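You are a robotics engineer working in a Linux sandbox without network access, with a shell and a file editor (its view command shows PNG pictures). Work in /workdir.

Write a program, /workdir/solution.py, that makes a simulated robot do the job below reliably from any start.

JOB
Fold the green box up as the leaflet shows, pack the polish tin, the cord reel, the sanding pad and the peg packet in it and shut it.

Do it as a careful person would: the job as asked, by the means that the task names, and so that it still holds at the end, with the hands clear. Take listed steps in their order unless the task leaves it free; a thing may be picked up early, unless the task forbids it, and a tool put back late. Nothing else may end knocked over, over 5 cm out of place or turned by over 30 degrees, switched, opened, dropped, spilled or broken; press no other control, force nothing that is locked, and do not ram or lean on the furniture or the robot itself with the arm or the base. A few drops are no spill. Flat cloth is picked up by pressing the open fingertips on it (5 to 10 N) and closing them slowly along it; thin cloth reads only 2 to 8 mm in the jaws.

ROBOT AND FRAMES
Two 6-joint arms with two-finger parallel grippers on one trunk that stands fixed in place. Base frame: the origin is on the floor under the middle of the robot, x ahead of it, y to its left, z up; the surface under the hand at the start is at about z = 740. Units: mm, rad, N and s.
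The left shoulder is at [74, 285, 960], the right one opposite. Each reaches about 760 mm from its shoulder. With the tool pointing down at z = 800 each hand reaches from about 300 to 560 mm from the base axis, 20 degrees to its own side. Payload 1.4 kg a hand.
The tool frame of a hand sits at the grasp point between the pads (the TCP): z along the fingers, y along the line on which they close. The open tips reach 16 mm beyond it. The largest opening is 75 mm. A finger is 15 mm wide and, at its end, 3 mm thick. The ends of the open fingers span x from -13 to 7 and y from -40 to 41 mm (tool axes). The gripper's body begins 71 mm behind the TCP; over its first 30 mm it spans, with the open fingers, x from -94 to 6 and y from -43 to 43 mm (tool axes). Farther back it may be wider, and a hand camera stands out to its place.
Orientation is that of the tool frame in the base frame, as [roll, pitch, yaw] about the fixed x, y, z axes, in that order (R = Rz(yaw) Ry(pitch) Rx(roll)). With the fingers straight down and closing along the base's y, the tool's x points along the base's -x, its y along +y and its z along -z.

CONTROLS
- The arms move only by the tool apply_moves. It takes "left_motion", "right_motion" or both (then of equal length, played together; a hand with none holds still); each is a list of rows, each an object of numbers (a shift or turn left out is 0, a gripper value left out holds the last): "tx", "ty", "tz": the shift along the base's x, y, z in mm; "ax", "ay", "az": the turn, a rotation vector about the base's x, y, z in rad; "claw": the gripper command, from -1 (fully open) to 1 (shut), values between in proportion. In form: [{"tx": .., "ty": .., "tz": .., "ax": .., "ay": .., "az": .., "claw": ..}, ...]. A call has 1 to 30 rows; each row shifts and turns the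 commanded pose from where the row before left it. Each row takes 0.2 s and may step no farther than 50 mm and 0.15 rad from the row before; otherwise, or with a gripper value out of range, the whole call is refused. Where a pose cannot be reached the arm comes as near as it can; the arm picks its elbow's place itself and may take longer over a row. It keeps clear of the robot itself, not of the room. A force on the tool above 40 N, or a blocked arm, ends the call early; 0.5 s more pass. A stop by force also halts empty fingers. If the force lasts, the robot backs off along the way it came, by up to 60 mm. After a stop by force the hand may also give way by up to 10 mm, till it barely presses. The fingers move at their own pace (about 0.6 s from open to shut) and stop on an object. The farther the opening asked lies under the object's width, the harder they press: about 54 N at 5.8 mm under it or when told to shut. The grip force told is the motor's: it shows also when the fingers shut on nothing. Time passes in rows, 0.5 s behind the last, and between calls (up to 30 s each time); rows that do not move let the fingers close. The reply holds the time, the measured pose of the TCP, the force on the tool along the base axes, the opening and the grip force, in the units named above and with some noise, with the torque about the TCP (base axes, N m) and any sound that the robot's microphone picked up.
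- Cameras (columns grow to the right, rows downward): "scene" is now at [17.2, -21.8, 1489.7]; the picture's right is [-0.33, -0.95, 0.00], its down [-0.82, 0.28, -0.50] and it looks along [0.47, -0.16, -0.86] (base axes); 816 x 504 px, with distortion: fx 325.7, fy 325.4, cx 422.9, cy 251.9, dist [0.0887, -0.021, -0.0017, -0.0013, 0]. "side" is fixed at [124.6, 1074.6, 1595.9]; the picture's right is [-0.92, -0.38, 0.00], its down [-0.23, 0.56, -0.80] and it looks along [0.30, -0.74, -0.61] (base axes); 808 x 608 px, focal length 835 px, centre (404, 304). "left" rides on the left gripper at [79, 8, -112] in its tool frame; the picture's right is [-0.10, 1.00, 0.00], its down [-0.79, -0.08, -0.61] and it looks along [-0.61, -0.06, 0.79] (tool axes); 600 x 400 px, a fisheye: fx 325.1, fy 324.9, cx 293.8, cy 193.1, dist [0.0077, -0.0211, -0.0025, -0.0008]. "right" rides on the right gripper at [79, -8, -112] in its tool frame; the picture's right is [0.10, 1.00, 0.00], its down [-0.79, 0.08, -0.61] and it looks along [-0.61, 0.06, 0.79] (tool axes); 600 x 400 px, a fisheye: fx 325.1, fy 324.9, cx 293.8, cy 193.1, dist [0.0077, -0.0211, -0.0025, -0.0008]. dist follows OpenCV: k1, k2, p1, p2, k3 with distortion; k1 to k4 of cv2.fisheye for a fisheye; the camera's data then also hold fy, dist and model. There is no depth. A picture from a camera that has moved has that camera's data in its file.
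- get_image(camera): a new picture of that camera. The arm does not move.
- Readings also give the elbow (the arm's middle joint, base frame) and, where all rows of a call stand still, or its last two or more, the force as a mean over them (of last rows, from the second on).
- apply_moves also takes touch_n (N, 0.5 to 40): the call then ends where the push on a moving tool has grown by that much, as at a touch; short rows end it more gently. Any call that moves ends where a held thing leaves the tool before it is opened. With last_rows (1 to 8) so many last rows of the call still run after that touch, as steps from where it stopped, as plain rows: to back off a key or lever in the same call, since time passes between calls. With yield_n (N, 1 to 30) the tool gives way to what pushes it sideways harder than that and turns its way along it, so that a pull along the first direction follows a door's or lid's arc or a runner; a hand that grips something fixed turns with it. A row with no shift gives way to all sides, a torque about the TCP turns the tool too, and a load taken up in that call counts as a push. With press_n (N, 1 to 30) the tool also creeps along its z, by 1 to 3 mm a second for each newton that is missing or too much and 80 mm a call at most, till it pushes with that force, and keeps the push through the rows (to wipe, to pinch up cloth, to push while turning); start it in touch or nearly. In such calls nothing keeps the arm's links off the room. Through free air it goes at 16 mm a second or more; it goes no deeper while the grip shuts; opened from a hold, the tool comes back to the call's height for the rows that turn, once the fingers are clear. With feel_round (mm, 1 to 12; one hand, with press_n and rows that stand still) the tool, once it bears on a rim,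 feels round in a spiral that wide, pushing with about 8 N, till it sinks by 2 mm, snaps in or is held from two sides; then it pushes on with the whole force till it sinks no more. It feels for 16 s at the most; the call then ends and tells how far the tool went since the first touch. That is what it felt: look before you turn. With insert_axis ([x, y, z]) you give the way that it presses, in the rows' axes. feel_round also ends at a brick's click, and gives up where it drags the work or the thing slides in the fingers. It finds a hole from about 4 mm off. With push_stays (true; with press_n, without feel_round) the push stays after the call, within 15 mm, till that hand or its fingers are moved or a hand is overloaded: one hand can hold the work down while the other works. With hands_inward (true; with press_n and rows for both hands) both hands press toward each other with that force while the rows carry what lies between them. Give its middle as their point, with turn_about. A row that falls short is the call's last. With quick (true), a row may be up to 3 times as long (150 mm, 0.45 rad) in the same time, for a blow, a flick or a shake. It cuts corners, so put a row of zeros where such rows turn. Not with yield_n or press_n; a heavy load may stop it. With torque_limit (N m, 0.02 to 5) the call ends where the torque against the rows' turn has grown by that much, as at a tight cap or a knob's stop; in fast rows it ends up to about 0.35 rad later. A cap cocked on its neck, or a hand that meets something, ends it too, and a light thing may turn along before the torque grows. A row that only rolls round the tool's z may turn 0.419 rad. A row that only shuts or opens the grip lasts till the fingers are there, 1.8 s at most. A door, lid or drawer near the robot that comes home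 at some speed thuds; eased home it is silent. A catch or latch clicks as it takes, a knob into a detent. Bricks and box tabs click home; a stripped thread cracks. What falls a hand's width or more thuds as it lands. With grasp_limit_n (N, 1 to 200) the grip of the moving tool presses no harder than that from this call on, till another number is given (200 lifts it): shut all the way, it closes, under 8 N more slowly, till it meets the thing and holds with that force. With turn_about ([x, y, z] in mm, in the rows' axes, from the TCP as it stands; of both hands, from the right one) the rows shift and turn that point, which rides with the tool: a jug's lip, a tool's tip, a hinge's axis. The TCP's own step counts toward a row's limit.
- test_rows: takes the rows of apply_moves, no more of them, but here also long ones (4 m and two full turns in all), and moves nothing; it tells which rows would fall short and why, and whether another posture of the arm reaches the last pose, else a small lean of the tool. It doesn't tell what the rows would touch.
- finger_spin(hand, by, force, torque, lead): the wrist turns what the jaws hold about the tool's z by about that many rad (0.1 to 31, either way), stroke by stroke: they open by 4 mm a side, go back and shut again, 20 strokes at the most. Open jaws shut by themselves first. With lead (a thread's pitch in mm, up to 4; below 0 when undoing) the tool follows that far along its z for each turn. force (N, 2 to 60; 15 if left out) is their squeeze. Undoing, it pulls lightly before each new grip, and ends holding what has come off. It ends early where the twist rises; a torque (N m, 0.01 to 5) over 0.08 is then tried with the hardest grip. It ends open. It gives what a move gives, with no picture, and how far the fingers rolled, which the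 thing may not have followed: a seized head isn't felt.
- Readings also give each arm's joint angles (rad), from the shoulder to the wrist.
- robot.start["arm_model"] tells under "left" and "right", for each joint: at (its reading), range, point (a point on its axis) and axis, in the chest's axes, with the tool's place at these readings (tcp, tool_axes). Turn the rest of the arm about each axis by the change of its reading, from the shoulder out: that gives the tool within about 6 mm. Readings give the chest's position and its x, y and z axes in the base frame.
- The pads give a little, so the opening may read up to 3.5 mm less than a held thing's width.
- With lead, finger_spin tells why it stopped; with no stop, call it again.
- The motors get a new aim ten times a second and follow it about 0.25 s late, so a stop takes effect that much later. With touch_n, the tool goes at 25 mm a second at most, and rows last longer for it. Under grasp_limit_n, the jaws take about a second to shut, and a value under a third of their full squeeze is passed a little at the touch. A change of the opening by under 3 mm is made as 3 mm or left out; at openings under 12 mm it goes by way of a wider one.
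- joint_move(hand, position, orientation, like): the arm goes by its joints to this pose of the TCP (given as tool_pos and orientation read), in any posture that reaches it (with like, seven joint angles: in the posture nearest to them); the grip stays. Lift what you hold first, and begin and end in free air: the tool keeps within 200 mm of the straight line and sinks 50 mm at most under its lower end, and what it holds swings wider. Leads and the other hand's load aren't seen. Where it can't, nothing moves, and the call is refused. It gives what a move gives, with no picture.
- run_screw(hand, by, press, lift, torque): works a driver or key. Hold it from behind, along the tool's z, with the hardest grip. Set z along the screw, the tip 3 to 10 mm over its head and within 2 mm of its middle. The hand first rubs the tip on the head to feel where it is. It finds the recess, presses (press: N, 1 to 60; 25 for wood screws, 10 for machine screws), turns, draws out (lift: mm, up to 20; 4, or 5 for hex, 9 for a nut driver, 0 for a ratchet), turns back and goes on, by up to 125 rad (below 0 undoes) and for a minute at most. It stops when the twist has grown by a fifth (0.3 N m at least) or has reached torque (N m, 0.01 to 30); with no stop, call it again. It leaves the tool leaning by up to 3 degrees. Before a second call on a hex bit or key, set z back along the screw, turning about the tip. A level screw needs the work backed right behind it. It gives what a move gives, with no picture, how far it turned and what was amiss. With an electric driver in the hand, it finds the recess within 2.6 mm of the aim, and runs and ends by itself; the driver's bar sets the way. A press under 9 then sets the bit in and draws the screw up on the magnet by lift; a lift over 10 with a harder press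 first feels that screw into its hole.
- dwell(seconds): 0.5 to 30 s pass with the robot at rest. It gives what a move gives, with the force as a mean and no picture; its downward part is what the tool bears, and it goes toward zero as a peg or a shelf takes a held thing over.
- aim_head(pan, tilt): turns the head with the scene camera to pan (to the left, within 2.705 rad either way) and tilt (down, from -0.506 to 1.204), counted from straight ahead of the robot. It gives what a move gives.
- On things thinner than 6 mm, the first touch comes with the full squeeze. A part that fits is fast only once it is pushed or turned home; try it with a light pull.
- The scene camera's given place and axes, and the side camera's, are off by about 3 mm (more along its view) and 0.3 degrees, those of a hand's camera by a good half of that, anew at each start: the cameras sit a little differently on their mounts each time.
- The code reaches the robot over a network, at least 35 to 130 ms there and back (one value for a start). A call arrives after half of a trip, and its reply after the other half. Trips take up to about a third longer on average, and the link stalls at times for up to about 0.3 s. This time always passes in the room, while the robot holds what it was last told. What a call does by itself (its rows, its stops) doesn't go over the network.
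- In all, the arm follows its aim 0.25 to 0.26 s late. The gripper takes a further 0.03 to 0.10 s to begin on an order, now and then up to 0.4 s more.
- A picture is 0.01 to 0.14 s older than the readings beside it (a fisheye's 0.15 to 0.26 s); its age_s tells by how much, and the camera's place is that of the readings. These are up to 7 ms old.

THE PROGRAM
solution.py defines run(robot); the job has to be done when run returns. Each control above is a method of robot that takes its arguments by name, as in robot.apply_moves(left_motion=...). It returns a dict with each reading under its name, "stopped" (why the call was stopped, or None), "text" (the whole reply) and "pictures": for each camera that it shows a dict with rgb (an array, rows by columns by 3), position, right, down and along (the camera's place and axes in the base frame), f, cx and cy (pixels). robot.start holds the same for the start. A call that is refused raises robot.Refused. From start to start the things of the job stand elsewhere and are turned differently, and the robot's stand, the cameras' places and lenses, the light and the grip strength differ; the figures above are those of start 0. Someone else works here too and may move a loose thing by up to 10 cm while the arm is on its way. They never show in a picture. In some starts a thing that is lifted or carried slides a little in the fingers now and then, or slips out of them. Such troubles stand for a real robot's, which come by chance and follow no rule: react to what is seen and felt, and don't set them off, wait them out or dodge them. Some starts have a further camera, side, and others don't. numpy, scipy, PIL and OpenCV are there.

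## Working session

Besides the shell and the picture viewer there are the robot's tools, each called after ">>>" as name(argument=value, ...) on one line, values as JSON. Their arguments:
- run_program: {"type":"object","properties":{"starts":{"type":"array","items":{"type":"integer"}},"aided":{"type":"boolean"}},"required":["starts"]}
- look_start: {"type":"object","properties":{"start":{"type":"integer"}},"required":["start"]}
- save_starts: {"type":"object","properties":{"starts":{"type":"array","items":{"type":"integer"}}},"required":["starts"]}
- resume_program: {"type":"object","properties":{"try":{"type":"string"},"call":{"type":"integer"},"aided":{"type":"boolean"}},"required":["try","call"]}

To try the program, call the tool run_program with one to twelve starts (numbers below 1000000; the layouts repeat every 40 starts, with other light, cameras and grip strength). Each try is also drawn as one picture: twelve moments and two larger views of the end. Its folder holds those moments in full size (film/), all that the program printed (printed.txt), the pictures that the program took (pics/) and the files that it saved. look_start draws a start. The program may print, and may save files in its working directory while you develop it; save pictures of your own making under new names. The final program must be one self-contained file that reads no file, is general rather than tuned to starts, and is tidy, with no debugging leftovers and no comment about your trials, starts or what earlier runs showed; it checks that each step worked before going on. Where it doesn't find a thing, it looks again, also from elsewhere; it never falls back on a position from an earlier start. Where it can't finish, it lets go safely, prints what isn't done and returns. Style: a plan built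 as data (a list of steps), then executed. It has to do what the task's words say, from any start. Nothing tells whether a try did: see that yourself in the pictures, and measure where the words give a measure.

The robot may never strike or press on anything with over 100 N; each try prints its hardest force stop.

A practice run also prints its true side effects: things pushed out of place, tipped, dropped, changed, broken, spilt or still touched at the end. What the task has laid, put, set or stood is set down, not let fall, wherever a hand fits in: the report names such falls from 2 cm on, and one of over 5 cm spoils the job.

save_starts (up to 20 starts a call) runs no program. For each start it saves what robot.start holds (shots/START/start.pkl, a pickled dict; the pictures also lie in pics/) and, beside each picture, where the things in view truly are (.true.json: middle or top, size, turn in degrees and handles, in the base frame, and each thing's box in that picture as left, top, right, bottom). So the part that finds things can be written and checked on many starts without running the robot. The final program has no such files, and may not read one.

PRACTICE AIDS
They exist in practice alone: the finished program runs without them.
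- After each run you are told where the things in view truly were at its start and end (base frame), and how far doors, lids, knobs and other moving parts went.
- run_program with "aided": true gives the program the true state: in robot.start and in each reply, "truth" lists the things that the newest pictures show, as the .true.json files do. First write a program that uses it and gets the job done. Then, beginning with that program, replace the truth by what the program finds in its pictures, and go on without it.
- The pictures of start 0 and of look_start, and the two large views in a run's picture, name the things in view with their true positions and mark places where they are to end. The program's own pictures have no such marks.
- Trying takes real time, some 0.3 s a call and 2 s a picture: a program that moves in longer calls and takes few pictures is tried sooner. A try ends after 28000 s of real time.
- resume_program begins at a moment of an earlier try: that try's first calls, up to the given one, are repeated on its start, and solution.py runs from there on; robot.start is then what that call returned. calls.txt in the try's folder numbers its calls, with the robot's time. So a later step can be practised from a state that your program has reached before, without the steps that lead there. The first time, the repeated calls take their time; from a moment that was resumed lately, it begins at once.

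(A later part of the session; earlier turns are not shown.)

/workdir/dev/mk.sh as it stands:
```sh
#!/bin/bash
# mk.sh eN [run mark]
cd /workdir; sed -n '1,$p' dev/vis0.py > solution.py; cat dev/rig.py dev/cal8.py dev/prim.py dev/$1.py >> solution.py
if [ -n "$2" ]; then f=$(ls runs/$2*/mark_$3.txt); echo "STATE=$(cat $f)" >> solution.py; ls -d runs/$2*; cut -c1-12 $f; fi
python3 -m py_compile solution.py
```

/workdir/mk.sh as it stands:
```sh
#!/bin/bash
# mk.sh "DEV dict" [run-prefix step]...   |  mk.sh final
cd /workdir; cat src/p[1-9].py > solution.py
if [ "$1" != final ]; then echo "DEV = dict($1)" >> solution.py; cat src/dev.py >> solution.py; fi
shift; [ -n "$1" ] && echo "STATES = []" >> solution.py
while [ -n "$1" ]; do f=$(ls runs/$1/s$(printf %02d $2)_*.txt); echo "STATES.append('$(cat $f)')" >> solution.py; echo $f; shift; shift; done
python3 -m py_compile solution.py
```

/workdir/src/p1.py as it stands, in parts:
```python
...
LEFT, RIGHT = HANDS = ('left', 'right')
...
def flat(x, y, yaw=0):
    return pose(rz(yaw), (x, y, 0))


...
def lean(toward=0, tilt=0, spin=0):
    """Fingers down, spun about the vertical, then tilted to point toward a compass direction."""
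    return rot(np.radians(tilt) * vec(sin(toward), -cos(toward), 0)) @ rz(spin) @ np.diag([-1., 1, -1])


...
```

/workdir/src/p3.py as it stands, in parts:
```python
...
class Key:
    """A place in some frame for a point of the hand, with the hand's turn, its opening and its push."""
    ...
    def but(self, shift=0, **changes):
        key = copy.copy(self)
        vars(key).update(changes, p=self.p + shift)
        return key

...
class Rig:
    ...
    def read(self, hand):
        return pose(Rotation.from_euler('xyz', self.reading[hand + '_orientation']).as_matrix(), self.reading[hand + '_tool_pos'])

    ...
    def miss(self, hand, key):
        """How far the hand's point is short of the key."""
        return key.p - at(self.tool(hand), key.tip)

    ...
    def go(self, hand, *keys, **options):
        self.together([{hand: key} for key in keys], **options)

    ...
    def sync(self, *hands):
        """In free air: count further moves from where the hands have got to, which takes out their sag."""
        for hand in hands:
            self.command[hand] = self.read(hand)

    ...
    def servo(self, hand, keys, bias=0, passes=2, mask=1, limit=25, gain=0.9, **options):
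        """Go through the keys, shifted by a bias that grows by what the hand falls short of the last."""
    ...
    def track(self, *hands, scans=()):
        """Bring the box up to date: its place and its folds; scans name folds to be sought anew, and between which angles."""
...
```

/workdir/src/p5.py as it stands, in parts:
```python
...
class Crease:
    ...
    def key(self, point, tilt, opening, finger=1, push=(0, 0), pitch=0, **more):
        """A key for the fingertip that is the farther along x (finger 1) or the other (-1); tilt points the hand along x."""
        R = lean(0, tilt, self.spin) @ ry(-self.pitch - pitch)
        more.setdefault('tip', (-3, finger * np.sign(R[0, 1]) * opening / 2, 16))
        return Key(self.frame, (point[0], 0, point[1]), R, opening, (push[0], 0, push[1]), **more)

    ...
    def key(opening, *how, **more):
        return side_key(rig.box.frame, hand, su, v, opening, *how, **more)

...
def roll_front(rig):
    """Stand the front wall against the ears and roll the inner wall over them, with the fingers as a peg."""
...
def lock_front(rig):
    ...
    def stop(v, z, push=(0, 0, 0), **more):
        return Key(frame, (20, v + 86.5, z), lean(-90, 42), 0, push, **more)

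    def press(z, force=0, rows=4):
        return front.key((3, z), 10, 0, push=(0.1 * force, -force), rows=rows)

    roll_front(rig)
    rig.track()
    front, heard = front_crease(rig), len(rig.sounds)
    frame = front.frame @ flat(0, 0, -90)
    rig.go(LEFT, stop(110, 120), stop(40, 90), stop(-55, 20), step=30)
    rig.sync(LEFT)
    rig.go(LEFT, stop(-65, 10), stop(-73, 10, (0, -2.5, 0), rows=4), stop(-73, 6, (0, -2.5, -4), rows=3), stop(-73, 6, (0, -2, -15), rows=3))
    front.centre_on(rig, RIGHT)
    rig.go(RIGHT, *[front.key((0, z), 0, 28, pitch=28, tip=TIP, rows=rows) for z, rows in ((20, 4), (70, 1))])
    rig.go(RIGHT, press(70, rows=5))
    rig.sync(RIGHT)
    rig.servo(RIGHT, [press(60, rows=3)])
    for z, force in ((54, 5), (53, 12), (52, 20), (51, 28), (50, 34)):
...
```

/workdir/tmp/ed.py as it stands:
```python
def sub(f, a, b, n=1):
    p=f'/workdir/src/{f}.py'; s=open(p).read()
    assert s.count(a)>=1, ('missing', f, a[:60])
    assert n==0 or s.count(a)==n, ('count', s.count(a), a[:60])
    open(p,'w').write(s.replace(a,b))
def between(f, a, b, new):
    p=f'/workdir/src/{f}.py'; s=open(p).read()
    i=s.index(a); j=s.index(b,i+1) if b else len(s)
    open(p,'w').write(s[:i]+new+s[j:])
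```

```bash
cd /workdir; cat runs/072_start8/out.txt; cat runs/072_start8/moves.txt | sed 's/ push \[0 0 0\]//; s/ at / /; s/  |/|/; s/-0\.0/0/g; s/\.0\b//g'
```

```text
[388] === 14 roll the inner wall over and lock it t=648 real=0
[396]   track r at 369,16,0 err 3.3,-2.8,-0.2 WT=16(+5) nbe=92(+4) sh=0.60
[417]   track  at 369,16,0 err 3.9,-1.8,-0.0 FW=91 WT=58 IW=121 nfe=90 nbe=92(+4) ffe=90 sh=0.92
[450]   track lr at 367,7,0 err 4.1,-3.1,-0.1 FW=52(-10) WT=36(+53) IW=71(+19) ffe=88(+7) sh=0.71
[450]   TROUBLE the tabs have not clicked
[450] FAILED roll the inner wall over and lock it the tabs have not clicked
[389] L 10 [-87 35 100] miss [0.2 -2.6 0.2] ang [0 0 -0.1] F [-2 1 0] lag 0 3 o 57.9| 367,16,0 FW=35 WT=16 IW=44 ns=90 nfe=87 nbe=92 fs=91 ffe=87 fbe=90
[391] L 14 [-87 35 9] miss [-2.4 2.8 -1.9] ang [-0.2 0.2 0] F [-1 0 0] lag 0 4 o 2.1| 369,16,0
[393] L 7 [-87 35 9] miss [-2.6 0.8 -1] ang [0.1 -0.1 0.2] push [0 0 -15] F [-1 1 18] lag 1 52 o 2.1| 369,16,0
[397] l 0 [-87 35 9] miss [-2.6 0.9 -1] ang [0 -0.1 0.2] push [0 0 -15] F [-1 2 19] lag 1 52 o 2.1 
[397] R 13 [-27 -182 100] miss [-3.2 -0.4 2.2] ang [-0.1 -0.5 0.2] F [1 -1 0] lag 0 4 o 45.9| 369,16,0
[399] l 0 [-87 35 9] miss [-2.7 0.9 -1] ang [0 -0.1 0.2] push [0 0 -15] F [-1 2 18] lag 1 52 o 2.1 
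[399] R 7 [-27 -132 24] miss [1.8 1.1 0.9] ang [0.2 0.5 -0.3] F [3 -2 -2] lag 0 2 o 45.9| 369,16,0 FW=52 WT=22 IW=54
[401] l 0 [-87 35 9] miss [-2.6 1 -0.9] ang [0 0 0.1] push [0 0 -15] F [0 2 20] lag 1 52 o 2.1 
[401] R 8 [-27 -88 30] miss [1.5 -2.1 -3.5] ang [0.8 0.8 0.1] push [0 5 0] F [1 -5 0] lag 1 9 o 46.2| 369,16,0 FW=90 WT=19 IW=48 nfe=90 ffe=90
[403] l 0 [-87 35 9] miss [-2.6 1 -0.9] ang [0 0 0.1] push [0 0 -15] F [0 2 18] lag 1 52 o 2.1 
[403] R 1 [-26 -88 27] miss [2.9 -2.2 -4.1] ang [0.8 0.9 0.1] push [0 5 0] F [-1 -4 0] lag 1 9 o 46.2| 369,16,0
[405] l 0 [-87 35 9] miss [-2.7 1 -0.9] ang [0 0 0.1] push [0 0 -15] F [-2 2 20] lag 1 52 o 2.1 
[405] R 3 [-24 -88 26] miss [3.1 -1 -2.5] ang [1.1 1.3 0] push [0 5 -3] F [1 -5 3] lag 1 9 o 38.7| 369,16,0 WT=28 IW=67
[407] l 0 [-87 35 9] miss [-2.7 1 -0.9] ang [-0.1 0 0.3] push [0 0 -15] F [-1 2 20] lag 1 52 o 2.1 
[407] R 3 [-24 -88 25] miss [3.1 -0.9 -2.7] ang [0.9 1.2 -0.3] push [0 4 -4] F [-2 -5 6] lag 1 10 o 34.5| 369,16,0 WT=35 IW=84
[409] l 0 [-87 35 9] miss [-2.7 1 -0.9] ang [-0.1 0 0.3] push [0 0 -15] F [0 2 18] lag 1 52 o 2.1 
[409] R 3 [-24 -88 21] miss [2.6 -1.5 -3.1] ang [0.7 0.6 -0.2] push [0 3 -4] F [1 -2 6] lag 1 10 o 30| 369,16,0 IW=104
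[411] l 0 [-87 35 9] miss [-2.7 1 -0.9] ang [-0.1 0 0.3] push [0 0 -15] F [0 2 19] lag 1 52 o 2.1 
[411] R 3 [-25 -88 19] miss [2.2 -0.4 -1.3] ang [0.6 0.4 -0.3] push [0 2 -4] F [1 -2 4] lag 1 10 o 18.6| 369,16,0 IW=128
[413] l 0 [-87 35 9] miss [-2.8 1.1 -0.9] ang [-0.1 0 0.3] push [0 0 -15] F [0 3 20] lag 1 53 o 2.1 
[413] R 5 [-27 -88 20] miss [-0.3 -1.8 2.1] ang [1 -0.5 -0.2] push [0 0 -8] F [3 2 5] lag 3 31 o 12| 369,16,0 WT=46
[415] L 16 [-87 95 113] miss [-1.4 1.9 1.2] ang [0.2 0.1 0.4] F [1 -2 -1] lag 0 3 o 40.2 
[415] r 0 [-27 -88 20] miss [0 0.5 3.5] ang [0.5 -0.3 -0.2] push [0 0 -8] F [1 0 5] lag 3 29 o 8.7| 369,16,0 WT=58 IW=121
[418] L 21 [-8 -55 20] miss [0.2 1.9 -2.5] ang [-0.2 0.2 -0.3] F [3 0 0] lag 0 3 o 0 
[418] r 0 [-28 -88 20] miss [0 0.7 3.5] ang [0.5 -0.3 -0.2] push [0 0 -8] F [1 1 6] lag 3 29 o 8.7| 369,16,0
[420] L 11 [-8 -73 6] miss [2.1 1.7 5] ang [-0.5 -0.3 -0.6] push [0 -2 -15] F [-1 2 14] lag 5 65 o 0 
[420] r 0 [-28 -88 20] miss [0.1 0.6 3.7] ang [0.5 -0.3 -0.1] push [0 0 -8] F [1 1 6] lag 3 29 o 8.7| 369,16,0
[422] l 0 [-8 -73 6] miss [2.1 1.7 5] ang [-0.6 -0.3 -0.7] push [0 -2 -15] F [-1 2 14] lag 5 65 o 0 
[422] R 7 [-28 -85 70] miss [1.3 1.4 1.5] ang [0.2 0.6 -0.2] F [1 0 -2] lag 0 2 o 27.9| 369,16,0 WT=54
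[424] l 0 [-8 -73 6] miss [2.1 1.7 5] ang [-0.6 -0.3 -0.7] push [0 -2 -15] F [-1 0 13] lag 5 65 o 0 
[424] R 5 [-28 -82 70] miss [1 0.6 -0.5] ang [0.2 0 -0.6] F [3 2 0] lag 0 1 o 2.7| 369,16,0
[426] l 0 [-8 -73 6] miss [2.1 1.7 5] ang [-0.6 -0.3 -0.7] push [0 -2 -15] F [-1 1 14] lag 5 65 o 0 
[426] R 3 [-28 -82 60] miss [-0.3 -0.5 -0.2] ang [-0.2 0 0.2] F [-3 -3 -1] lag 0 1 o 0| 369,16,0
[428] l 0 [-8 -73 6] miss [2.1 1.8 5] ang [-0.7 -0.3 -0.7] push [0 -2 -15] F [-1 1 14] lag 5 65 o 0 
[428] R 4 [-28 -82 54] miss [1.7 2 1.5] ang [-0.3 0.5 0.2] push [0 0 -5] F [-1 -1 4] lag 0 10 o 0| 369,16,0
[430] l 0 [-8 -73 6] miss [2 1.7 5.1] ang [-0.7 -0.3 -0.7] push [0 -2 -15] F [1 1 12] lag 5 65 o 0 
[430] R 4 [-28 -82 53] miss [2.5 1.9 1.1] ang [-0.6 0.9 0.3] push [0 1 -12] F [0 -2 12] lag 2 28 o 0| 369,16,0 IW=118
[432] l 0 [-8 -73 6] miss [2 1.7 5.2] ang [-0.9 -0.3 -0.7] push [0 -2 -15] F [0 1 13] lag 6 65 o 0 
[432] R 4 [-28 -82 52] miss [2.7 1.8 1.3] ang [-0.2 1 0.2] push [0 2 -20] F [2 -2 21] lag 2 47 o 0| 369,16,0
[434] l 0 [-8 -73 6] miss [2 1.6 5.3] ang [-0.8 -0.3 -0.7] push [0 -2 -15] F [1 2 13] lag 6 65 o 0 
[434] R 4 [-28 -82 51] miss [5.4 2.9 3.4] ang [-0.3 1.7 0.2] push [0 3 -28] F [1 -4 28] lag 3 64 o 0| 369,16,0
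[436] l 0 [-8 -73 6] miss [1.9 1.7 5.2] ang [-0.8 -0.3 -0.7] push [0 -2 -15] F [0 2 13] lag 6 65 o 0 
[436] R 4 [-28 -82 50] miss [7.1 2.7 6.2] ang [-0.3 2.2 0.2] push [0 3 -34] F [0 -6 33] lag 4 76 o 0| 369,16,0 WT=69 IW=107
[438] l 0 [-8 -73 6] miss [2.2 1.7 5] ang [-1 -0.3 -0.8] push [0 -2 -15] F [0 1 13] lag 6 65 o 0 
[438] R 9 [-28 -110 110] miss [2.6 0.5 3.5] ang [0 0.7 0.2] F [-3 -1 -1] lag 0 4 o 0| 369,16,0 WT=63 IW=111
[440] L 11 [-8 0 100] miss [-0.3 1.4 3.5] ang [0.2 0 0.6] F [3 -1 -1] lag 1 4 o 0| 367,7,0 FW=52 WT=36 IW=71
[442] L 4 [-8 0 110] miss [0 0.4 5.2] ang [0.3 0.1 0.5] F [-1 -1 0] lag 1 5 o 0| 367,7,0
[444] L 16 [-40 390 130] miss [-0.9 -0.1 -0.4] ang [-0.3 -0.3 0.6] F [-1 -1 0] lag 0 1 o 75| 367,7,0
[446] R 14 [-40 -250 130] miss [-0.2 -0.6 1.1] ang [-0.2 0 -0.2] F [1 1 0] lag 0 1 o 75| 367,7,0
```

View /workdir/runs/072_start8/film.png

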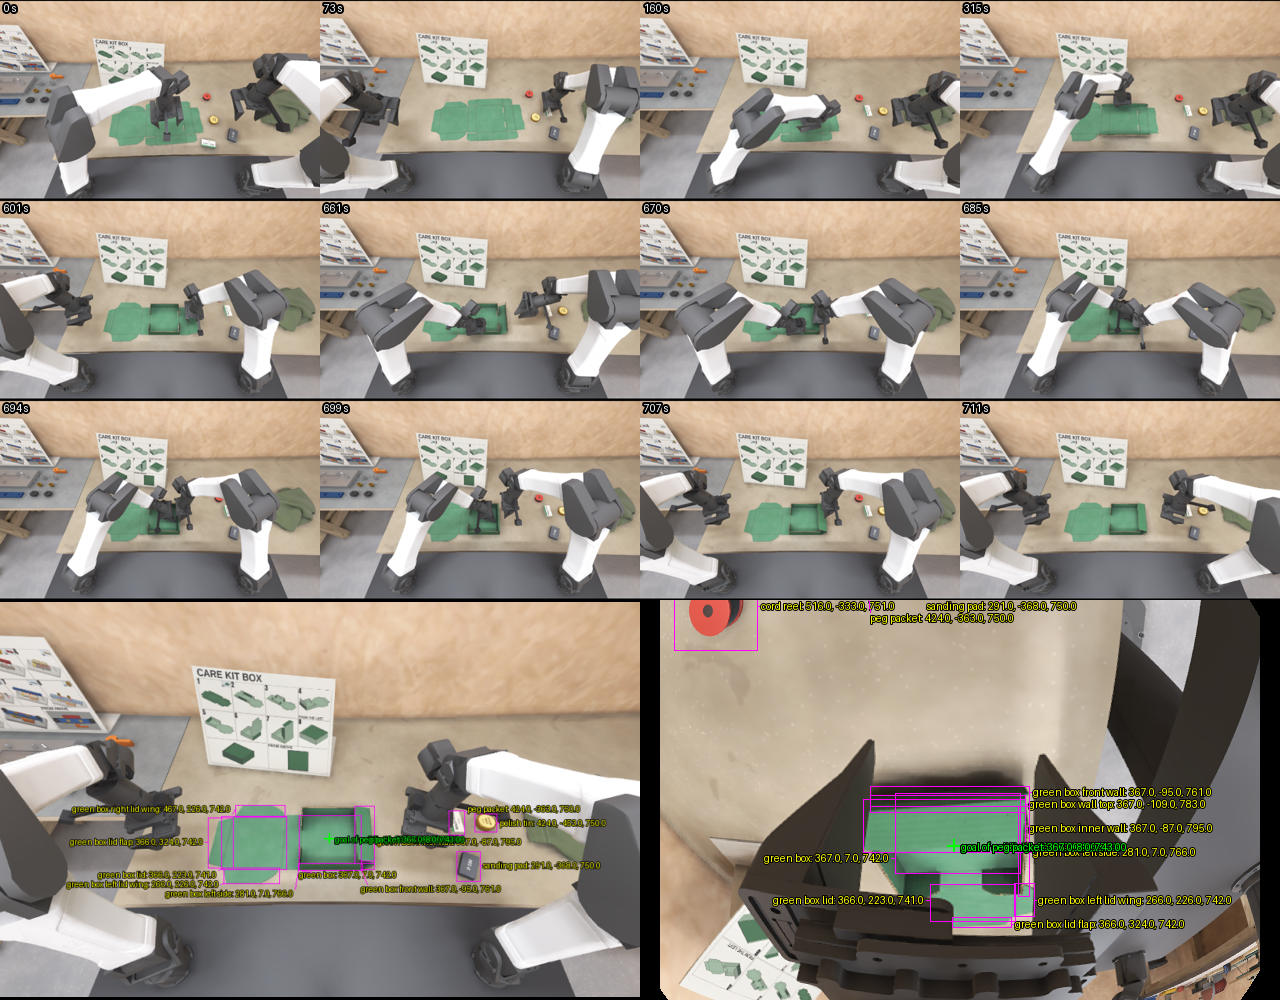

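```bash
cd /workdir; grep -il "click" runs/*/*.txt | grep -v "/s[0-9][0-9]_" | head -20; ls dev tmp | head -120
```

```text
runs/052_start8/out.txt
runs/068_start4/out.txt
runs/072_start8/out.txt
dev:
cal8.py
crop.py
e1.py
e10.py
e11.py
e12.py
e13.py
e14.py
e15.py
e16.py
e17.py
e18.py
e19.py
e2.py
e20.py
e21.py
e22.py
e23.py
e24.py
e25.py
e26.py
e27.py
e28.py
e29.py
e3.py
e30.py
e31.py
e32.py
e33.py
e34.py
e35.py
e36.py
e37.py
e38.py
e39.py
e4.py
e40.py
e41.py
e5.py
e6.py
e7.py
e8.py
e9.py
lib0.py
lib1.py
mk.sh
mont.py
o.sh
prim.py
rig.py
vis0.py

tmp:
004_start48.pkl
004_start8.pkl
a.png
avg.png
b.png
cal.py
cal2.py
cal3.py
cal4.py
cal5.py
ed.py
edge.py
fake.py
ik1.py
ikd.py
lay.py
lay0.png
lay1.png
lib.py
m.png
m_scene0.png
m_scene1.png
m_side0.png
m_side1.png
poses.pkl
r1.py
rect.py
sag.py
sag2.py
sag3.py
stiff.py
t.py
t1.py
t2.py
t3.py
t4.py
t5.py
t6.py
t7.py
```

```bash
cd /workdir; cut -c1-200 runs/052_start8/out.txt | head -70; grep -l "click\|stop" dev/e3*.py dev/e2*.py | head; cat runs/068_start4/out.txt | tail -8
```

```text
[341] 5 r tip=[ 8.57  1.45 51.6 ] F=[-0.49  0.13  3.5 ] open=0.0
   [342]  t 661.0 [378.0, -41.0, 742.0] 4.0 0 front wall=91 inner wall=121 left front ear=90 left side=90 right side=91 wall top=58
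[343] 12 r tip=[ 8.   1.5 50.4] F=[-0.7  0.4 10.6] open=0.0
   [344]  t 662.5 [378.0, -41.0, 741.0] 4.0 0 front wall=90 inner wall=119 left front ear=90 left side=90 right side=91 wall top=60
  [345] TEXT heard: click, click
[345] 20 r tip=[ 8.6  1.7 47.8] F=[-1.9  1.  18.6] open=0.0
   [346]  t 663.9 [378.0, -41.0, 741.0] 4.0 0 front wall=90 inner wall=101 left front ear=90 left side=90 right side=91 wall top=80
[347] 28 r tip=[ 7.8  3.9 45.1] F=[-0.9 -2.5 25.9] open=0.0
   [348]  t 665.4 [378.0, -41.0, 741.0] 4.0 0 front wall=90 inner wall=91 left front ear=90 left side=90 right side=91 wall top=90
[349] 34 r tip=[ 7.9  5.6 41.6] F=[-2.  -2.3 28.4] open=0.0
   [350]  t 666.8 [378.0, -41.0, 741.0] 4.0 0 front wall=90 inner wall=87 left front ear=90 left side=90 right side=91 wall top=94
MARK p 350
   [353]  t 669.3 [378.0, -42.0, 741.0] 4.0 0 front wall=90 inner wall=87 left front ear=90 left side=90 right side=91 wall top=94
   [355]  t 672.1 [378.0, -42.0, 741.0] 4.0 0 front wall=89 inner wall=87 left front ear=90 left side=90 right side=91 wall top=92
MARK g 355
[480]   track lr at 390,-3,4 err -3.1,3.5,-0.3 FW=52(-10) WT=33(+56) IW=71(+19) nfe=88(+6) ffe=89(+7) sh=0.69
[480]   TROUBLE the tabs have not clicked
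[483]   track  at 390,-3,4 err -3.0,3.1,-0.3  sh=0.89
[488]   track r at 388,-4,3 err -3.0,2.1,0.4 WT=33(+5) sh=0.72
[500]   track  at 388,-3,3 err -3.2,3.3,0.4 FW=91 WT=58 IW=121 sh=0.79
[518]   track lr at 388,-18,5 err -2.9,2.7,0.1 FW=52(-10) WT=33(+55) IW=71(+19) ffe=89(+7) sh=0.68
[518]   TROUBLE the tabs have not clicked
[518] FAILED roll the inner wall over and lock it the tabs have not clicked
```

```bash
cd /workdir; ls runs/052_start8 | head -20; for r in 048 049 050 051; do echo == $r; cut -c1-170 runs/${r}_start8/out.txt | tail -22; done; grep -ln "34" dev/e2[5-9].py dev/e3*.py
```

```text
calls.txt
film
film.png
mark_g.txt
mark_p.txt
out.txt
pics
printed.txt
sag.txt
solution.py
== 048
   SHORT/STOP None
[337] 20 l tip=[-84.2  26.1 100.8] F=[-1.2  1.4 -0.3] open=0.0
[337]  r tip=[ 2.4  0.2 17.5] F=[0.1 0.2 9.5] open=8.4
   [338]  t 650.5 [378.0, -40.0, 743.0] 4.0 1 front wall=91 inner wall=121 left front ear=90 left side=90 right front ear=90 right side=91 wall top=58
  [339] TEXT left hand out of reach, approached as far as the arm can: row 1 (row 1: the arm would meet the other arm; short by 19.0 mm and 0.052 rad)
   SHORT/STOP None
[339] 28 l tip=[-84.1  26.1 100.8] F=[-1.1  1.1 -1.3] open=0.0
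[339]  r tip=[ 2.3  0.2 17.5] F=[ 0.5 -0.2  9. ] open=8.4
   [340]  t 651.4 [378.0, -40.0, 743.0] 4.0 1 front wall=91 inner wall=121 left front ear=90 left side=90 right front ear=90 right side=91 wall top=58
  [341] TEXT left hand out of reach, approached as far as the arm can: row 1 (row 1: the arm would meet the other arm; short by 20.0 mm and 0.052 rad)
   SHORT/STOP None
[341] 34 l tip=[-84.1  26.1 100.8] F=[-1.4  1.6 -0.3] open=0.0
[341]  r tip=[ 2.3  0.2 17.5] F=[ 0.2 -0.3  8.5] open=8.4
   [342]  t 652.2 [378.0, -40.0, 743.0] 4.0 1 front wall=91 inner wall=121 left front ear=90 left side=90 right front ear=90 right side=91 wall top=58
MARK p 342
UNREACH left [ 55.  -81.5  54. ] [-45.4  80.  -75.9  73.3 -13.5  43.9]
UNREACH left [ 55.  -82.5 110. ] [-45.4  74.1 -75.9  79.2 -13.5  43.9]
  [343] TEXT left hand out of reach, approached as far as the arm can: row 1 (row 1: the arm would meet the other arm; short by 18.0 mm and 0.017 rad)
   SHORT/STOP None
   [344]  t 653.0 [378.0, -40.0, 743.0] 4.0 1 front wall=91 inner wall=121 left front ear=90 left side=90 right front ear=90 right side=91 wall top=58
   [346]  t 655.8 [375.0, -63.0, 791.0] 3.0 11 back wall=2 front wall=86 inner wall=110 left front ear=89 left side=90 right front ear=90 right side=91 wall top=33
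MARK g 346
== 049
8 55 -45 0 every row is in reach
8 55 -45 55 every row is in reach
8 55 0 0 every row is in reach
8 55 0 55 every row is in reach
56 30 -90 0 left hand would fall short: row 3, 4 (row 3: the arm would meet the other arm; short by 84.0 mm and 0.017 rad; no clear posture reaches the last pose from her
56 30 -90 55 every row is in reach
56 30 -45 0 every row is in reach
56 30 -45 55 every row is in reach
56 30 0 0 every row is in reach
56 30 0 55 every row is in reach
56 42 -90 0 left hand would fall short: row 3, 4 (row 3: the arm would meet the other arm; short by 59.0 mm and 0.0 rad; no clear posture reaches the last pose from here;
56 42 -90 55 every row is in reach
56 42 -45 0 every row is in reach
56 42 -45 55 every row is in reach
56 42 0 0 every row is in reach
56 42 0 55 every row is in reach
56 55 -90 0 every row is in reach
56 55 -90 55 every row is in reach
56 55 -45 0 every row is in reach
56 55 -45 55 every row is in reach
56 55 0 0 every row is in reach
56 55 0 55 every row is in reach
== 050
[333]  r tip=[ 2.3  0.2 17.2] F=[-1.2  0.6 10.8] open=8.4
   [334]  t 651.4 [378.0, -40.0, 743.0] 4.0 1 front wall=91 inner wall=121 left front ear=90 left side=90 right front ear=90 right side=91 wall top=58
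[335] 12 l tip=[ 52.5 -78.6  49.7] F=[-5.   7.  13.3] open=0.0
[335]  r tip=[ 2.1  0.1 17.4] F=[-0.5  1.4 10.8] open=8.4
   [336]  t 652.8 [378.0, -40.0, 743.0] 4.0 1 front wall=91 inner wall=120 left front ear=90 left side=90 right front ear=90 right side=91 wall top=59
[337] 20 l tip=[ 50.3 -76.8  47.1] F=[-0.1  1.3 23.1] open=0.0
[337]  r tip=[ 2.1 -0.  17.3] F=[-1.6  0.9 10.3] open=8.4
   [338]  t 654.4 [378.0, -40.0, 743.0] 4.0 1 front wall=90 inner wall=120 left front ear=90 left side=90 right front ear=90 right side=91 wall top=59
  [339] TEXT stopped in row 4 (left hand): the arm was blocked; the commanded pose is now the measured one
   SHORT/STOP stopped in row 4 (left hand): the arm was blocked; the commanded pose is now the measured one
[339] 28 l tip=[ 52.5 -82.1  51.9] F=[ 2.  -1.6  3.1] open=0.0
[339]  r tip=[ 1.9 -1.3 18.4] F=[0.5 0.1 0.7] open=8.4
   [340]  t 656.0 [379.0, -41.0, 743.0] 4.0 1 front wall=90 inner wall=120 left front ear=90 left side=90 right front ear=90 right side=91 wall top=59
  [341] TEXT stopped in row 11 (left hand): the arm was blocked; the commanded pose is now the measured one
   SHORT/STOP stopped in row 11 (left hand): the arm was blocked; the commanded pose is now the measured one
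[341] 34 l tip=[ 52.9 -82.4  51.4] F=[0.7 0.8 2.9] open=0.0
[341]  r tip=[ 1.7 -1.4 18.4] F=[ 1.   0.1 -0.1] open=8.4
   [342]  t 658.8 [379.0, -41.0, 743.0] 4.0 1 front wall=90 inner wall=120 left front ear=90 left side=90 right front ear=90 right side=91 wall top=60
MARK p 342
   [344]  t 661.2 [379.0, -42.0, 742.0] 4.0 1 front wall=90 inner wall=120 left front ear=90 left side=90 right front ear=90 right side=91 wall top=59
   [346]  t 663.4 [386.0, -32.0, 742.0] 5.0 0 front wall=52 inner wall=74 left front ear=88 left side=90 right front ear=88 right side=91 wall top=33
MARK g 346
== 051
   [331]  t 651.4 [378.0, -40.0, 743.0] 4.0 1 front wall=91 inner wall=121 left front ear=90 left side=90 right side=91 wall top=58
[332]  l tip=[-25.7 -78.1   0.1] F=[ 0.3  2.8 11.3] open=0.0
   [333]  t 653.2 [378.0, -41.0, 743.0] 4.0 1 front wall=91 inner wall=121 left front ear=90 left side=90 right side=91 wall top=58
MARK t 333
   [335]  t 655.2 [378.0, -41.0, 742.0] 4.0 0 front wall=91 inner wall=121 left front ear=90 left side=90 right side=91 wall top=58
[335]  r tip=[ 3.6  0.3 19.2] F=[ 0.   0.7 -0.8] open=20.4
   [337]  t 656.8 [378.0, -41.0, 742.0] 4.0 0 front wall=91 inner wall=121 left front ear=90 left side=90 right side=91 wall top=58
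MARK t2 337
[339] 5 r tip=[ 1.   2.4 50.4] F=[-0.5  0.3  3.2] open=0.0
   [340]  t 659.8 [378.0, -41.0, 742.0] 4.0 0 front wall=91 inner wall=121 left front ear=90 left side=90 right side=91 wall top=58
[341] 12 r tip=[ 0.5  2.8 49.6] F=[-1.5 -1.3 11. ] open=0.0
   [342]  t 661.2 [378.0, -41.0, 742.0] 4.0 0 front wall=91 inner wall=121 left front ear=90 left side=90 right side=91 wall top=58
[343] 20 r tip=[ 0.3  2.9 48.9] F=[-3.6 -0.7 20. ] open=0.0
   [344]  t 662.7 [378.0, -41.0, 741.0] 4.0 0 front wall=91 inner wall=120 left front ear=90 left side=90 right side=91 wall top=59
[345] 28 r tip=[-0.4  4.8 47.5] F=[-3.4 -1.3 26. ] open=0.0
   [346]  t 664.1 [378.0, -41.0, 741.0] 4.0 0 front wall=91 inner wall=120 left front ear=90 left side=90 right side=91 wall top=59
[347] 34 r tip=[-1.1  7.1 44. ] F=[-3.1 -2.1 31.7] open=0.0
   [348]  t 665.5 [378.0, -41.0, 741.0] 4.0 0 front wall=91 inner wall=120 left front ear=90 left side=90 right side=91 wall top=60
MARK p 348
   [350]  t 667.9 [378.0, -41.0, 741.0] 4.0 0 front wall=90 inner wall=119 left front ear=90 left side=90 right side=91 wall top=60
   [352]  t 670.8 [378.0, -55.0, 742.0] 5.0 0 front wall=52 inner wall=74 left front ear=88 left side=90 right front ear=88 right side=91 wall top=32
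MARK g 352
dev/e25.py
dev/e3.py
dev/e30.py
dev/e32.py
dev/e33.py
dev/e34.py
dev/e36.py
dev/e38.py
```

```bash
cd /workdir; cat > /tmp/e.py <<'EOF'
exec(open('tmp/ed.py').read())
between('p5','    def press(z, force=0, rows=4):','    roll_front(rig)\n    rig.track()','''    def press(x, z, force=0, rows=4):
        return front.key((x, z), 6, 0, push=(0.1 * force, -force), rows=rows)

''')
between('p5','    rig.go(RIGHT, press(70, rows=5))','    rig.go(LEFT, stop(-72, 7, rows=3)','''    rig.go(RIGHT, press(5, 70, rows=5))
    rig.sync(RIGHT)
    for x in (5.5, 8.5, 3, 11):
        bias = rig.servo(RIGHT, [press(x, 62), press(x, 54, 3)], passes=1, mask=np.diag([1, 1, 0]), gain=1)
        rig.go(RIGHT, press(x, 62).but(bias), press(x, 54, 6).but(bias))
        if rig.miss(RIGHT, press(x, 54))[2] < 7:
            rig.go(RIGHT, *[press(x, z, force).but(bias) for z, force in ((53, 12), (52, 20), (51, 28), (51, 28))])
        rig.go(RIGHT, press(x, 54, rows=5).but(bias), press(x, 62))
        if len(rig.sounds) >= heard + 2:
            break
    rig.go(RIGHT, front.key((-25, 110), 10, 0))
''')
EOF
python3 /tmp/e.py; ./mk.sh "save=1,cheat=1,tries=1,only=1,peek=('roll the',),cam='right',holder=0" 068_start8 14
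cat > mv.sh <<'EOF'
#!/bin/bash
# mv.sh run from to : moves, compact
d=$(ls -d runs/$1* | tail -1)
awk -F'[][]' -v a=${2:-0} -v b=${3:-99999} '$2>=a && $2<=b' $d/moves.txt | sed 's/ push \[0 0 0\]//; s/ at / /; s/  |/|/; s/-0\.0/0/g; s/\.0\b//g; s/ ang \[[^]]*\]//'
EOF
chmod +x mv.sh
```

```text
runs/068_start8/s14_388.txt
```

>>> resume_program(try="068_start8", call=388, aided=true)

```text
start 8: the program ran to its end; ended at 740 s after 82 calls; force stops 0; side effects: none; picture: runs/073_start8/film.png
truly, at the start (base frame, mm): green box middle [384.0, -27.0, 741.0], turned 3.0 degrees; polish tin middle [382.0, -286.0, 750.0], turned 178.0 degrees; green box inside top [384.0, -25.0, 743.0], turned 3.0 degrees; cord reel middle [547.0, -278.0, 751.0], turned 79.0 degrees; sanding pad middle [291.0, -368.0, 750.0], turned -25.0 degrees; peg packet middle [245.0, -227.0, 750.0], turned 78.0 degrees; green box left side middle [274.0, -32.0, 741.0], turned to 0.0 degrees (shut 90.0, open 0.0); green box left back ear middle [269.0, 78.0, 741.0], turned to 0.0 degrees (shut 90.0, open 0.0); green box left front ear middle [280.0, -145.0, 741.0], turned to -0.0 degrees (shut 90.0, open 0.0); green box back wall middle [379.0, 84.0, 741.0], turned to -0.0 degrees (shut 90.0, open 0.0); green box front wall middle [390.0, -138.0, 741.0], turned to -0.0 degrees (shut 90.0, open 0.0); green box wall top middle [391.0, -165.0, 741.0], turned to -0.0 degrees (shut 90.0, open 0.0); green box left lid wing middle [273.0, 187.0, 741.0], turned to 0.0 degrees (shut 90.0, open 0.0); green box inner wall middle [393.0, -192.0, 741.0], turned to 0.0 degrees (shut 90.0, open 0.0); green box right side middle [495.0, -21.0, 741.0], turned to 0.0 degrees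 (shut 90.0, open 0.0); green box lid middle [374.0, 189.0, 741.0], turned to 0.0 degrees (shut 90.0, open 0.0)
truly, at the end (base frame, mm): green box middle [366.0, 5.0, 742.0], turned 0.0 degrees; polish tin middle [424.0, -453.0, 750.0], turned 179.0 degrees; green box inside top [366.0, 7.0, 743.0], turned 0.0 degrees; cord reel middle [516.0, -333.0, 751.0], turned 80.0 degrees; sanding pad middle [291.0, -368.0, 750.0], turned -25.0 degrees; peg packet middle [424.0, -363.0, 750.0], turned 0.0 degrees; green box wall top middle [367.0, -111.0, 783.0], turned to 37.6 degrees (shut 90.0, open 0.0); green box lid flap middle [365.0, 322.0, 742.0], turned to 0.1 degrees (shut 90.0, open 0.0); green box inner wall middle [367.0, -89.0, 794.0], turned to 70.8 degrees (shut 90.0, open 0.0); green box front wall middle [367.0, -96.0, 761.0], turned to 52.3 degrees (shut 90.0, open 0.0); green box left front ear middle [309.0, -80.0, 766.0], turned to 87.4 degrees (shut 90.0, open 0.0); green box right front ear middle [424.0, -79.0, 765.0], turned to 87.9 degrees (shut 90.0, open 0.0); green box lid middle [366.0, 221.0, 741.0], turned to 0.0 degrees (shut 90.0, open 0.0); green box left lid wing middle [265.0, 224.0, 742.0], turned to 0.1 degrees (shut 90.0, open 0.0); green box right lid wing middle [466.0, 225.0, 742.0], turned to 0.3 degrees (shut 90.0, open 0.0); green box left side middle [280.0, 5.0, 766.0], turned to 90.0 degrees (shut 90.0, open 0.0)
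truly, parts that move: green box left side turns from 90 (shut) to 0 (open) degrees: 0 at the start, 0 to 90 on the way, 90 at the end; green box left back ear turns from 90 (shut) to 0 (open) degrees: 0 at the start, 0 to 92.1 on the way, 92 at the end; green box left front ear turns from 90 (shut) to 0 (open) degrees: -0 at the start, -0 to 90.3 on the way, 87.4 at the end; green box back wall turns from 90 (shut) to 0 (open) degrees: -0 at the start, -1.4 to 0.2 on the way, -0 at the end; green box front wall turns from 90 (shut) to 0 (open) degrees: -0 at the start, -0 to 90.6 on the way, 52.3 at the end; green box wall top turns from 90 (shut) to 0 (open) degrees: -0 at the start, -0 to 68.9 on the way, 37.6 at the end; green box left lid wing turns from 90 (shut) to 0 (open) degrees: 0 at the start, 0 to 0.2 on the way, 0.1 at the end; green box inner wall turns from 90 (shut) to 0 (open) degrees: 0 at the start, 0 to 127.6 on the way, 70.8 at the end
```

```bash
cd /workdir; cat runs/073_start8/out.txt; ./mv.sh 073 413; ls runs/073_start8/pics/*right.png | tail -22 | tr '\n' ' '; cat dev/mont.py
```

```text
[388] === 14 roll the inner wall over and lock it t=648 real=0
[396]   track r at 368,16,0 err 3.7,-2.3,-0.1 WT=16(+5) nbe=92(+5) sh=0.63
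[421]   track  at 368,16,0 err 4.7,-1.7,-0.1 FW=91 WT=58 IW=121 nfe=90 nbe=92(+5) ffe=90 sh=0.92
[470]   track lr at 366,5,0 err 4.4,-2.8,-0.1 FW=52(-11) WT=38(+50) IW=71(+19) nfe=87 sh=0.69
[470]   TROUBLE the tabs have not clicked
[470] FAILED roll the inner wall over and lock it the tabs have not clicked
[413] R 1 [-22 -88 23] miss [4.5 -0.8 -2.3] push [0 3 -4] F [0 -4 4] lag 1 9 o 29.1| 369,17,1
[415] R 3 [-22 -88 20] miss [3.6 -0.9 -0.6] push [0 2 -4] F [-2 -3 5] lag 0 9 o 20.4| 369,17,1 IW=126
[417] R 5 [-27 -88 20] miss [-1.5 -1.4 1.8] push [0 0 -8] F [0 0 4] lag 3 32 o 13.2| 369,17,1 WT=44
[419] L 16 [-87 95 113] miss [0.9 1.7 1.7] F [-2 1 -2] lag 0 3 o 40.2| 368,16,0 WT=58 IW=121
[422] L 21 [-8 -55 20] miss [1.7 1.4 -3.2] F [-2 1 1] lag 0 4 o 0| 368,16,0
[424] L 11 [-8 -73 6] miss [1 2.3 4.7] push [0 -2 -15] F [0 1 13] lag 5 66 o 0| 368,16,0
[426] R 7 [-28 -85 70] miss [2.6 1.3 2.7] F [1 0 -2] lag 0 4 o 27.6| 368,16,0 WT=53
[428] R 5 [-28 -80 70] miss [1.1 0.8 -0.6] F [-4 -2 0] lag 0 1 o 0| 368,16,0
[430] R 8 [-28 -80 54] miss [0 0.6 1.9] push [0 0 -3] F [1 2 1] lag 0 5 o 0| 368,15,0
[432] R 8 [-28 -79 54] miss [2.6 1 2.4] push [0 1 -6] F [-1 -1 4] lag 0 11 o 0| 368,15,0
[434] R 16 [-28 -79 51] miss [5 0.6 4] push [0 3 -28] F [1 -4 27] lag 4 62 o 0| 368,15,0 WT=69 IW=107
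[436] R 9 [-28 -80 62] miss [2.3 -0.7 3.1] F [-1 0 0] lag 0 4 o 0| 368,15,0 WT=64 IW=111
[438] R 8 [-28 -77 54] miss [2.3 0.7 5.9] push [0 0 -3] F [-3 -2 0] lag 0 2 o 0| 368,15,0
[440] R 8 [-26 -76 54] miss [4.6 1 9.4] push [0 1 -6] F [-4 -3 2] lag 0 5 o 0| 368,15,0
[442] R 9 [-28 -77 62] miss [0.5 -0.2 2.3] F [1 2 -1] lag 0 2 o 0| 368,15,0
[444] R 8 [-28 -82 54] miss [2.4 0.1 1.6] push [0 0 -3] F [1 0 3] lag 0 5 o 0| 368,15,0
[446] R 8 [-26 -82 54] miss [3.7 1.2 2.2] push [0 1 -6] F [0 -1 6] lag 0 11 o 0| 368,15,0
[448] R 16 [-26 -82 51] miss [6.8 1.5 3.4] push [0 3 -28] F [2 -2 28] lag 4 61 o 0| 368,15,0 WT=69 IW=107
[450] R 9 [-28 -82 62] miss [1.8 -0.4 2.3] F [1 1 -1] lag 0 3 o 0| 368,15,0 WT=66
[452] R 8 [-28 -74 54] miss [3.5 2.3 6] push [0 0 -3] F [0 -1 0] lag 0 1 o 0| 368,15,0 IW=110
[454] R 8 [-25 -72 54] miss [6.3 3.8 12.8] push [0 1 -6] F [-2 -1 1] lag 0 1 o 0| 368,15,0
[456] R 9 [-28 -74 62] miss [2 0.9 3.6] F [0 1 -1] lag 0 4 o 0| 368,15,0
[458] R 4 [-28 -110 110] miss [1.1 -0.8 1.4] F [4 3 -1] lag 0 2 o 0| 368,15,0
[460] L 11 [-8 0 100] miss [-2.5 0 5.9] F [1 -1 0] lag 1 6 o 0| 366,5,0 FW=52 WT=38 IW=71 nfe=87
[462] L 4 [-8 0 110] miss [-1.6 0.5 7] F [-1 -1 0] lag 1 7 o 0| 366,5,0
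[464] L 16 [-40 390 130] miss [-0.6 2.1 4] F [-1 0 0] lag 0 4 o 75| 366,5,0
[466] R 14 [-40 -250 130] miss [1.3 0.3 0.7] F [1 1 1] lag 0 1 o 74.4| 366,5,0
runs/073_start8/pics/478_right.png runs/073_start8/pics/480_right.png runs/073_start8/pics/482_right.png runs/073_start8/pics/484_right.png runs/073_start8/pics/486_right.png runs/073_start8/pics/488_right.png runs/073_start8/pics/490_right.png runs/073_start8/pics/492_right.png runs/073_start8/pics/494_right.png runs/073_start8/pics/496_right.png runs/073_start8/pics/498_right.png runs/073_start8/pics/501_right.png runs/073_start8/pics/503_right.png runs/073_start8/pics/505_right.png runs/073_start8/pics/507_right.png runs/073_start8/pics/509_right.png runs/073_start8/pics/511_right.png runs/073_start8/pics/513_right.png runs/073_start8/pics/515_right.png runs/073_start8/pics/517_right.png runs/073_start8/pics/519_right.png runs/073_start8/pics/522_right.png import sys,cv2,numpy as np,glob,os
# usage: mont.py run cols width pattern...   -> tmp/m.png
run=sys.argv[1]; cols=int(sys.argv[2]); w=int(sys.argv[3])
d=sorted(glob.glob('runs/*'))[-1] if run=='.' else sorted(glob.glob(f'runs/{run}*'))[0]
fs=[]
for p in sys.argv[4:]:
    fs+=sorted(glob.glob(f'{d}/{p}.png' if '/' in p else f'{d}/pics/{p}.png'))
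ims=[]
for f in fs:
    im=cv2.imread(f); h=int(w*2/3)
    k=min(w/im.shape[1],h/im.shape[0]); im=cv2.resize(im,None,fx=k,fy=k,interpolation=cv2.INTER_AREA if k<1 else cv2.INTER_CUBIC)
    o=np.zeros((h,w,3),np.uint8); o[:im.shape[0],:im.shape[1]]=im[:h,:w]
    cv2.putText(o,os.path.basename(f)[:-4],(3,16),0,0.55,(0,0,255),2); ims.append(o)
while len(ims)%cols: ims.append(np.zeros_like(ims[0]))
cv2.imwrite('tmp/m.png',np.vstack([np.hstack(ims[i:i+cols]) for i in range(0,len(ims),cols)]))
```

```bash
cd /workdir; cat > /tmp/e.py <<'EOF'
exec(open('tmp/ed.py').read())
sub('p5',"Key(frame, (20, v + 86.5, z), lean(-90, 42), 0, push, **more)","Key(rig.box.frame, (40, v, z), lean(-90, 42), 0, push, **more)")
sub('p5',"    frame = front.frame @ flat(0, 0, -90)\n","")
sub('p5',"for x in (5.5, 8.5, 3, 11):","for x in (4.5, 2, 7):")
EOF
python3 /tmp/e.py; ./mk.sh "save=1,cheat=1,tries=1,only=1,peek=('roll the',),cam='right',holder=0" 068_start8 14; python3 dev/mont.py 073 3 500 48[0246]_right 49[02]_right
```

```text
runs/068_start8/s14_388.txt
```

View /workdir/tmp/m.png

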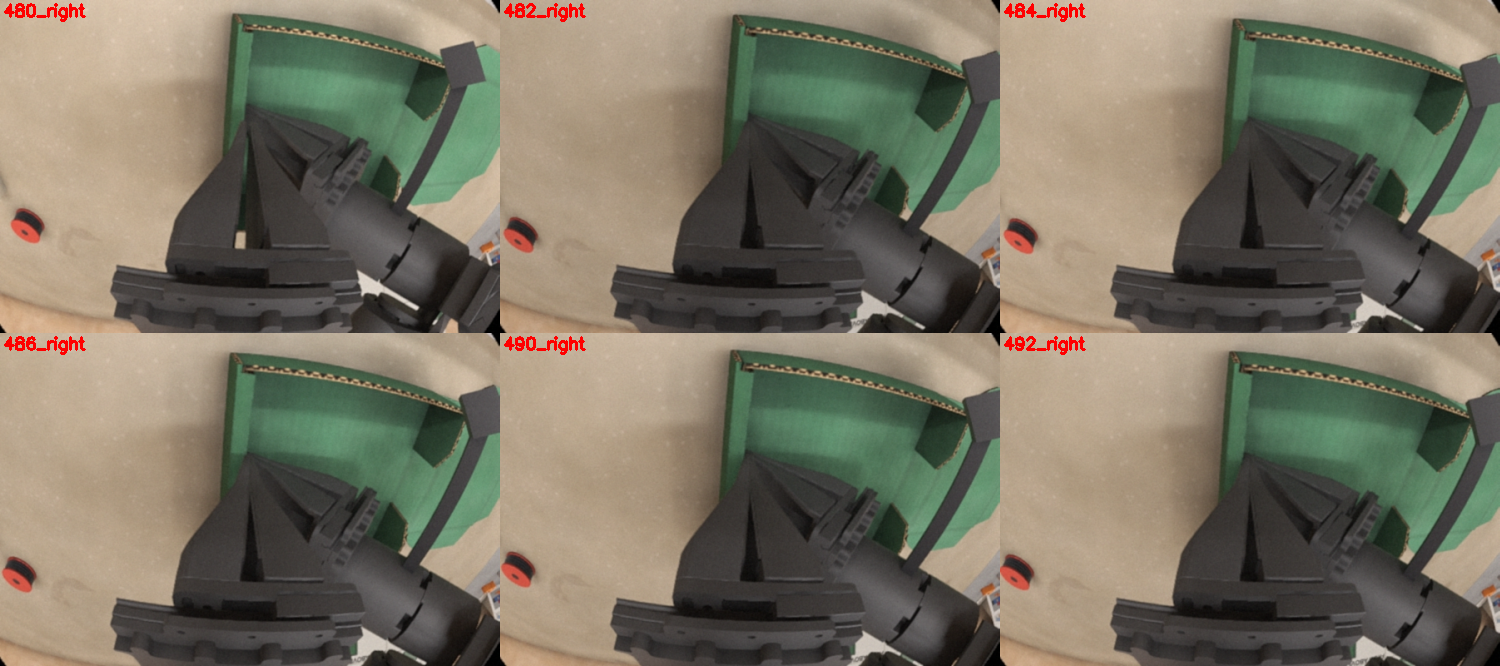

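>>> resume_program(try="068_start8", call=388, aided=true)

```text
start 8: the program ran to its end; ended at 736 s after 76 calls; force stops 0; side effects: none; picture: runs/074_start8/film.png
truly, at the start (base frame, mm): green box middle [384.0, -27.0, 741.0], turned 3.0 degrees; polish tin middle [382.0, -286.0, 750.0], turned 178.0 degrees; green box inside top [384.0, -25.0, 743.0], turned 3.0 degrees; cord reel middle [547.0, -278.0, 751.0], turned 79.0 degrees; sanding pad middle [291.0, -368.0, 750.0], turned -25.0 degrees; peg packet middle [245.0, -227.0, 750.0], turned 78.0 degrees; green box left side middle [274.0, -32.0, 741.0], turned to 0.0 degrees (shut 90.0, open 0.0); green box left back ear middle [269.0, 78.0, 741.0], turned to 0.0 degrees (shut 90.0, open 0.0); green box left front ear middle [280.0, -145.0, 741.0], turned to -0.0 degrees (shut 90.0, open 0.0); green box back wall middle [379.0, 84.0, 741.0], turned to -0.0 degrees (shut 90.0, open 0.0); green box front wall middle [390.0, -138.0, 741.0], turned to -0.0 degrees (shut 90.0, open 0.0); green box wall top middle [391.0, -165.0, 741.0], turned to -0.0 degrees (shut 90.0, open 0.0); green box left lid wing middle [273.0, 187.0, 741.0], turned to 0.0 degrees (shut 90.0, open 0.0); green box inner wall middle [393.0, -192.0, 741.0], turned to 0.0 degrees (shut 90.0, open 0.0); green box right side middle [495.0, -21.0, 741.0], turned to 0.0 degrees (shut 90.0, open 0.0); green box lid middle [374.0, 189.0, 741.0], turned to 0.0 degrees (shut 90.0, open 0.0)
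truly, at the end (base frame, mm): green box middle [355.0, -15.0, 742.0], turned 15.0 degrees; polish tin middle [424.0, -453.0, 750.0], turned 179.0 degrees; green box inside top [355.0, -14.0, 743.0], turned 15.0 degrees; cord reel middle [516.0, -333.0, 751.0], turned 80.0 degrees; sanding pad middle [291.0, -368.0, 750.0], turned -25.0 degrees; peg packet middle [424.0, -363.0, 750.0], turned 0.0 degrees; green box wall top middle [386.0, -127.0, 783.0], turned to 32.3 degrees (shut 90.0, open 0.0); green box inner wall middle [380.0, -107.0, 796.0], turned to 72.0 degrees (shut 90.0, open 0.0); green box left front ear middle [322.0, -112.0, 766.0], turned to 86.8 degrees (shut 90.0, open 0.0); green box front wall middle [382.0, -113.0, 761.0], turned to 52.2 degrees (shut 90.0, open 0.0); green box lid flap middle [272.0, 291.0, 742.0], turned to 0.2 degrees (shut 90.0, open 0.0); green box right front ear middle [434.0, -82.0, 766.0], turned to 86.6 degrees (shut 90.0, open 0.0); green box left side middle [271.0, -38.0, 766.0], turned to 88.2 degrees (shut 90.0, open 0.0); green box right lid wing middle [394.0, 223.0, 742.0], turned to 1.4 degrees (shut 90.0, open 0.0); green box lid middle [298.0, 193.0, 741.0], turned to 0.3 degrees (shut 90.0, open 0.0); green box right side middle [440.0, 8.0, 766.0], turned to 88.1 degrees (shut 90.0, open 0.0)
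truly, parts that move: green box left side turns from 90 (shut) to 0 (open) degrees: 0 at the start, 0 to 90.3 on the way, 88.2 at the end; green box left back ear turns from 90 (shut) to 0 (open) degrees: 0 at the start, 0 to 92.1 on the way, 31.3 at the end; green box left front ear turns from 90 (shut) to 0 (open) degrees: -0 at the start, -0 to 90.1 on the way, 86.8 at the end; green box back wall turns from 90 (shut) to 0 (open) degrees: -0 at the start, -2.3 to 5 on the way, -2.3 at the end; green box front wall turns from 90 (shut) to 0 (open) degrees: -0 at the start, -0 to 90.7 on the way, 52.2 at the end; green box wall top turns from 90 (shut) to 0 (open) degrees: -0 at the start, -0 to 59.6 on the way, 32.3 at the end; green box left lid wing turns from 90 (shut) to 0 (open) degrees: 0 at the start, 0 to 0.2 on the way, 0.1 at the end; green box inner wall turns from 90 (shut) to 0 (open) degrees: 0 at the start, 0 to 128 on the way, 72 at the end
```

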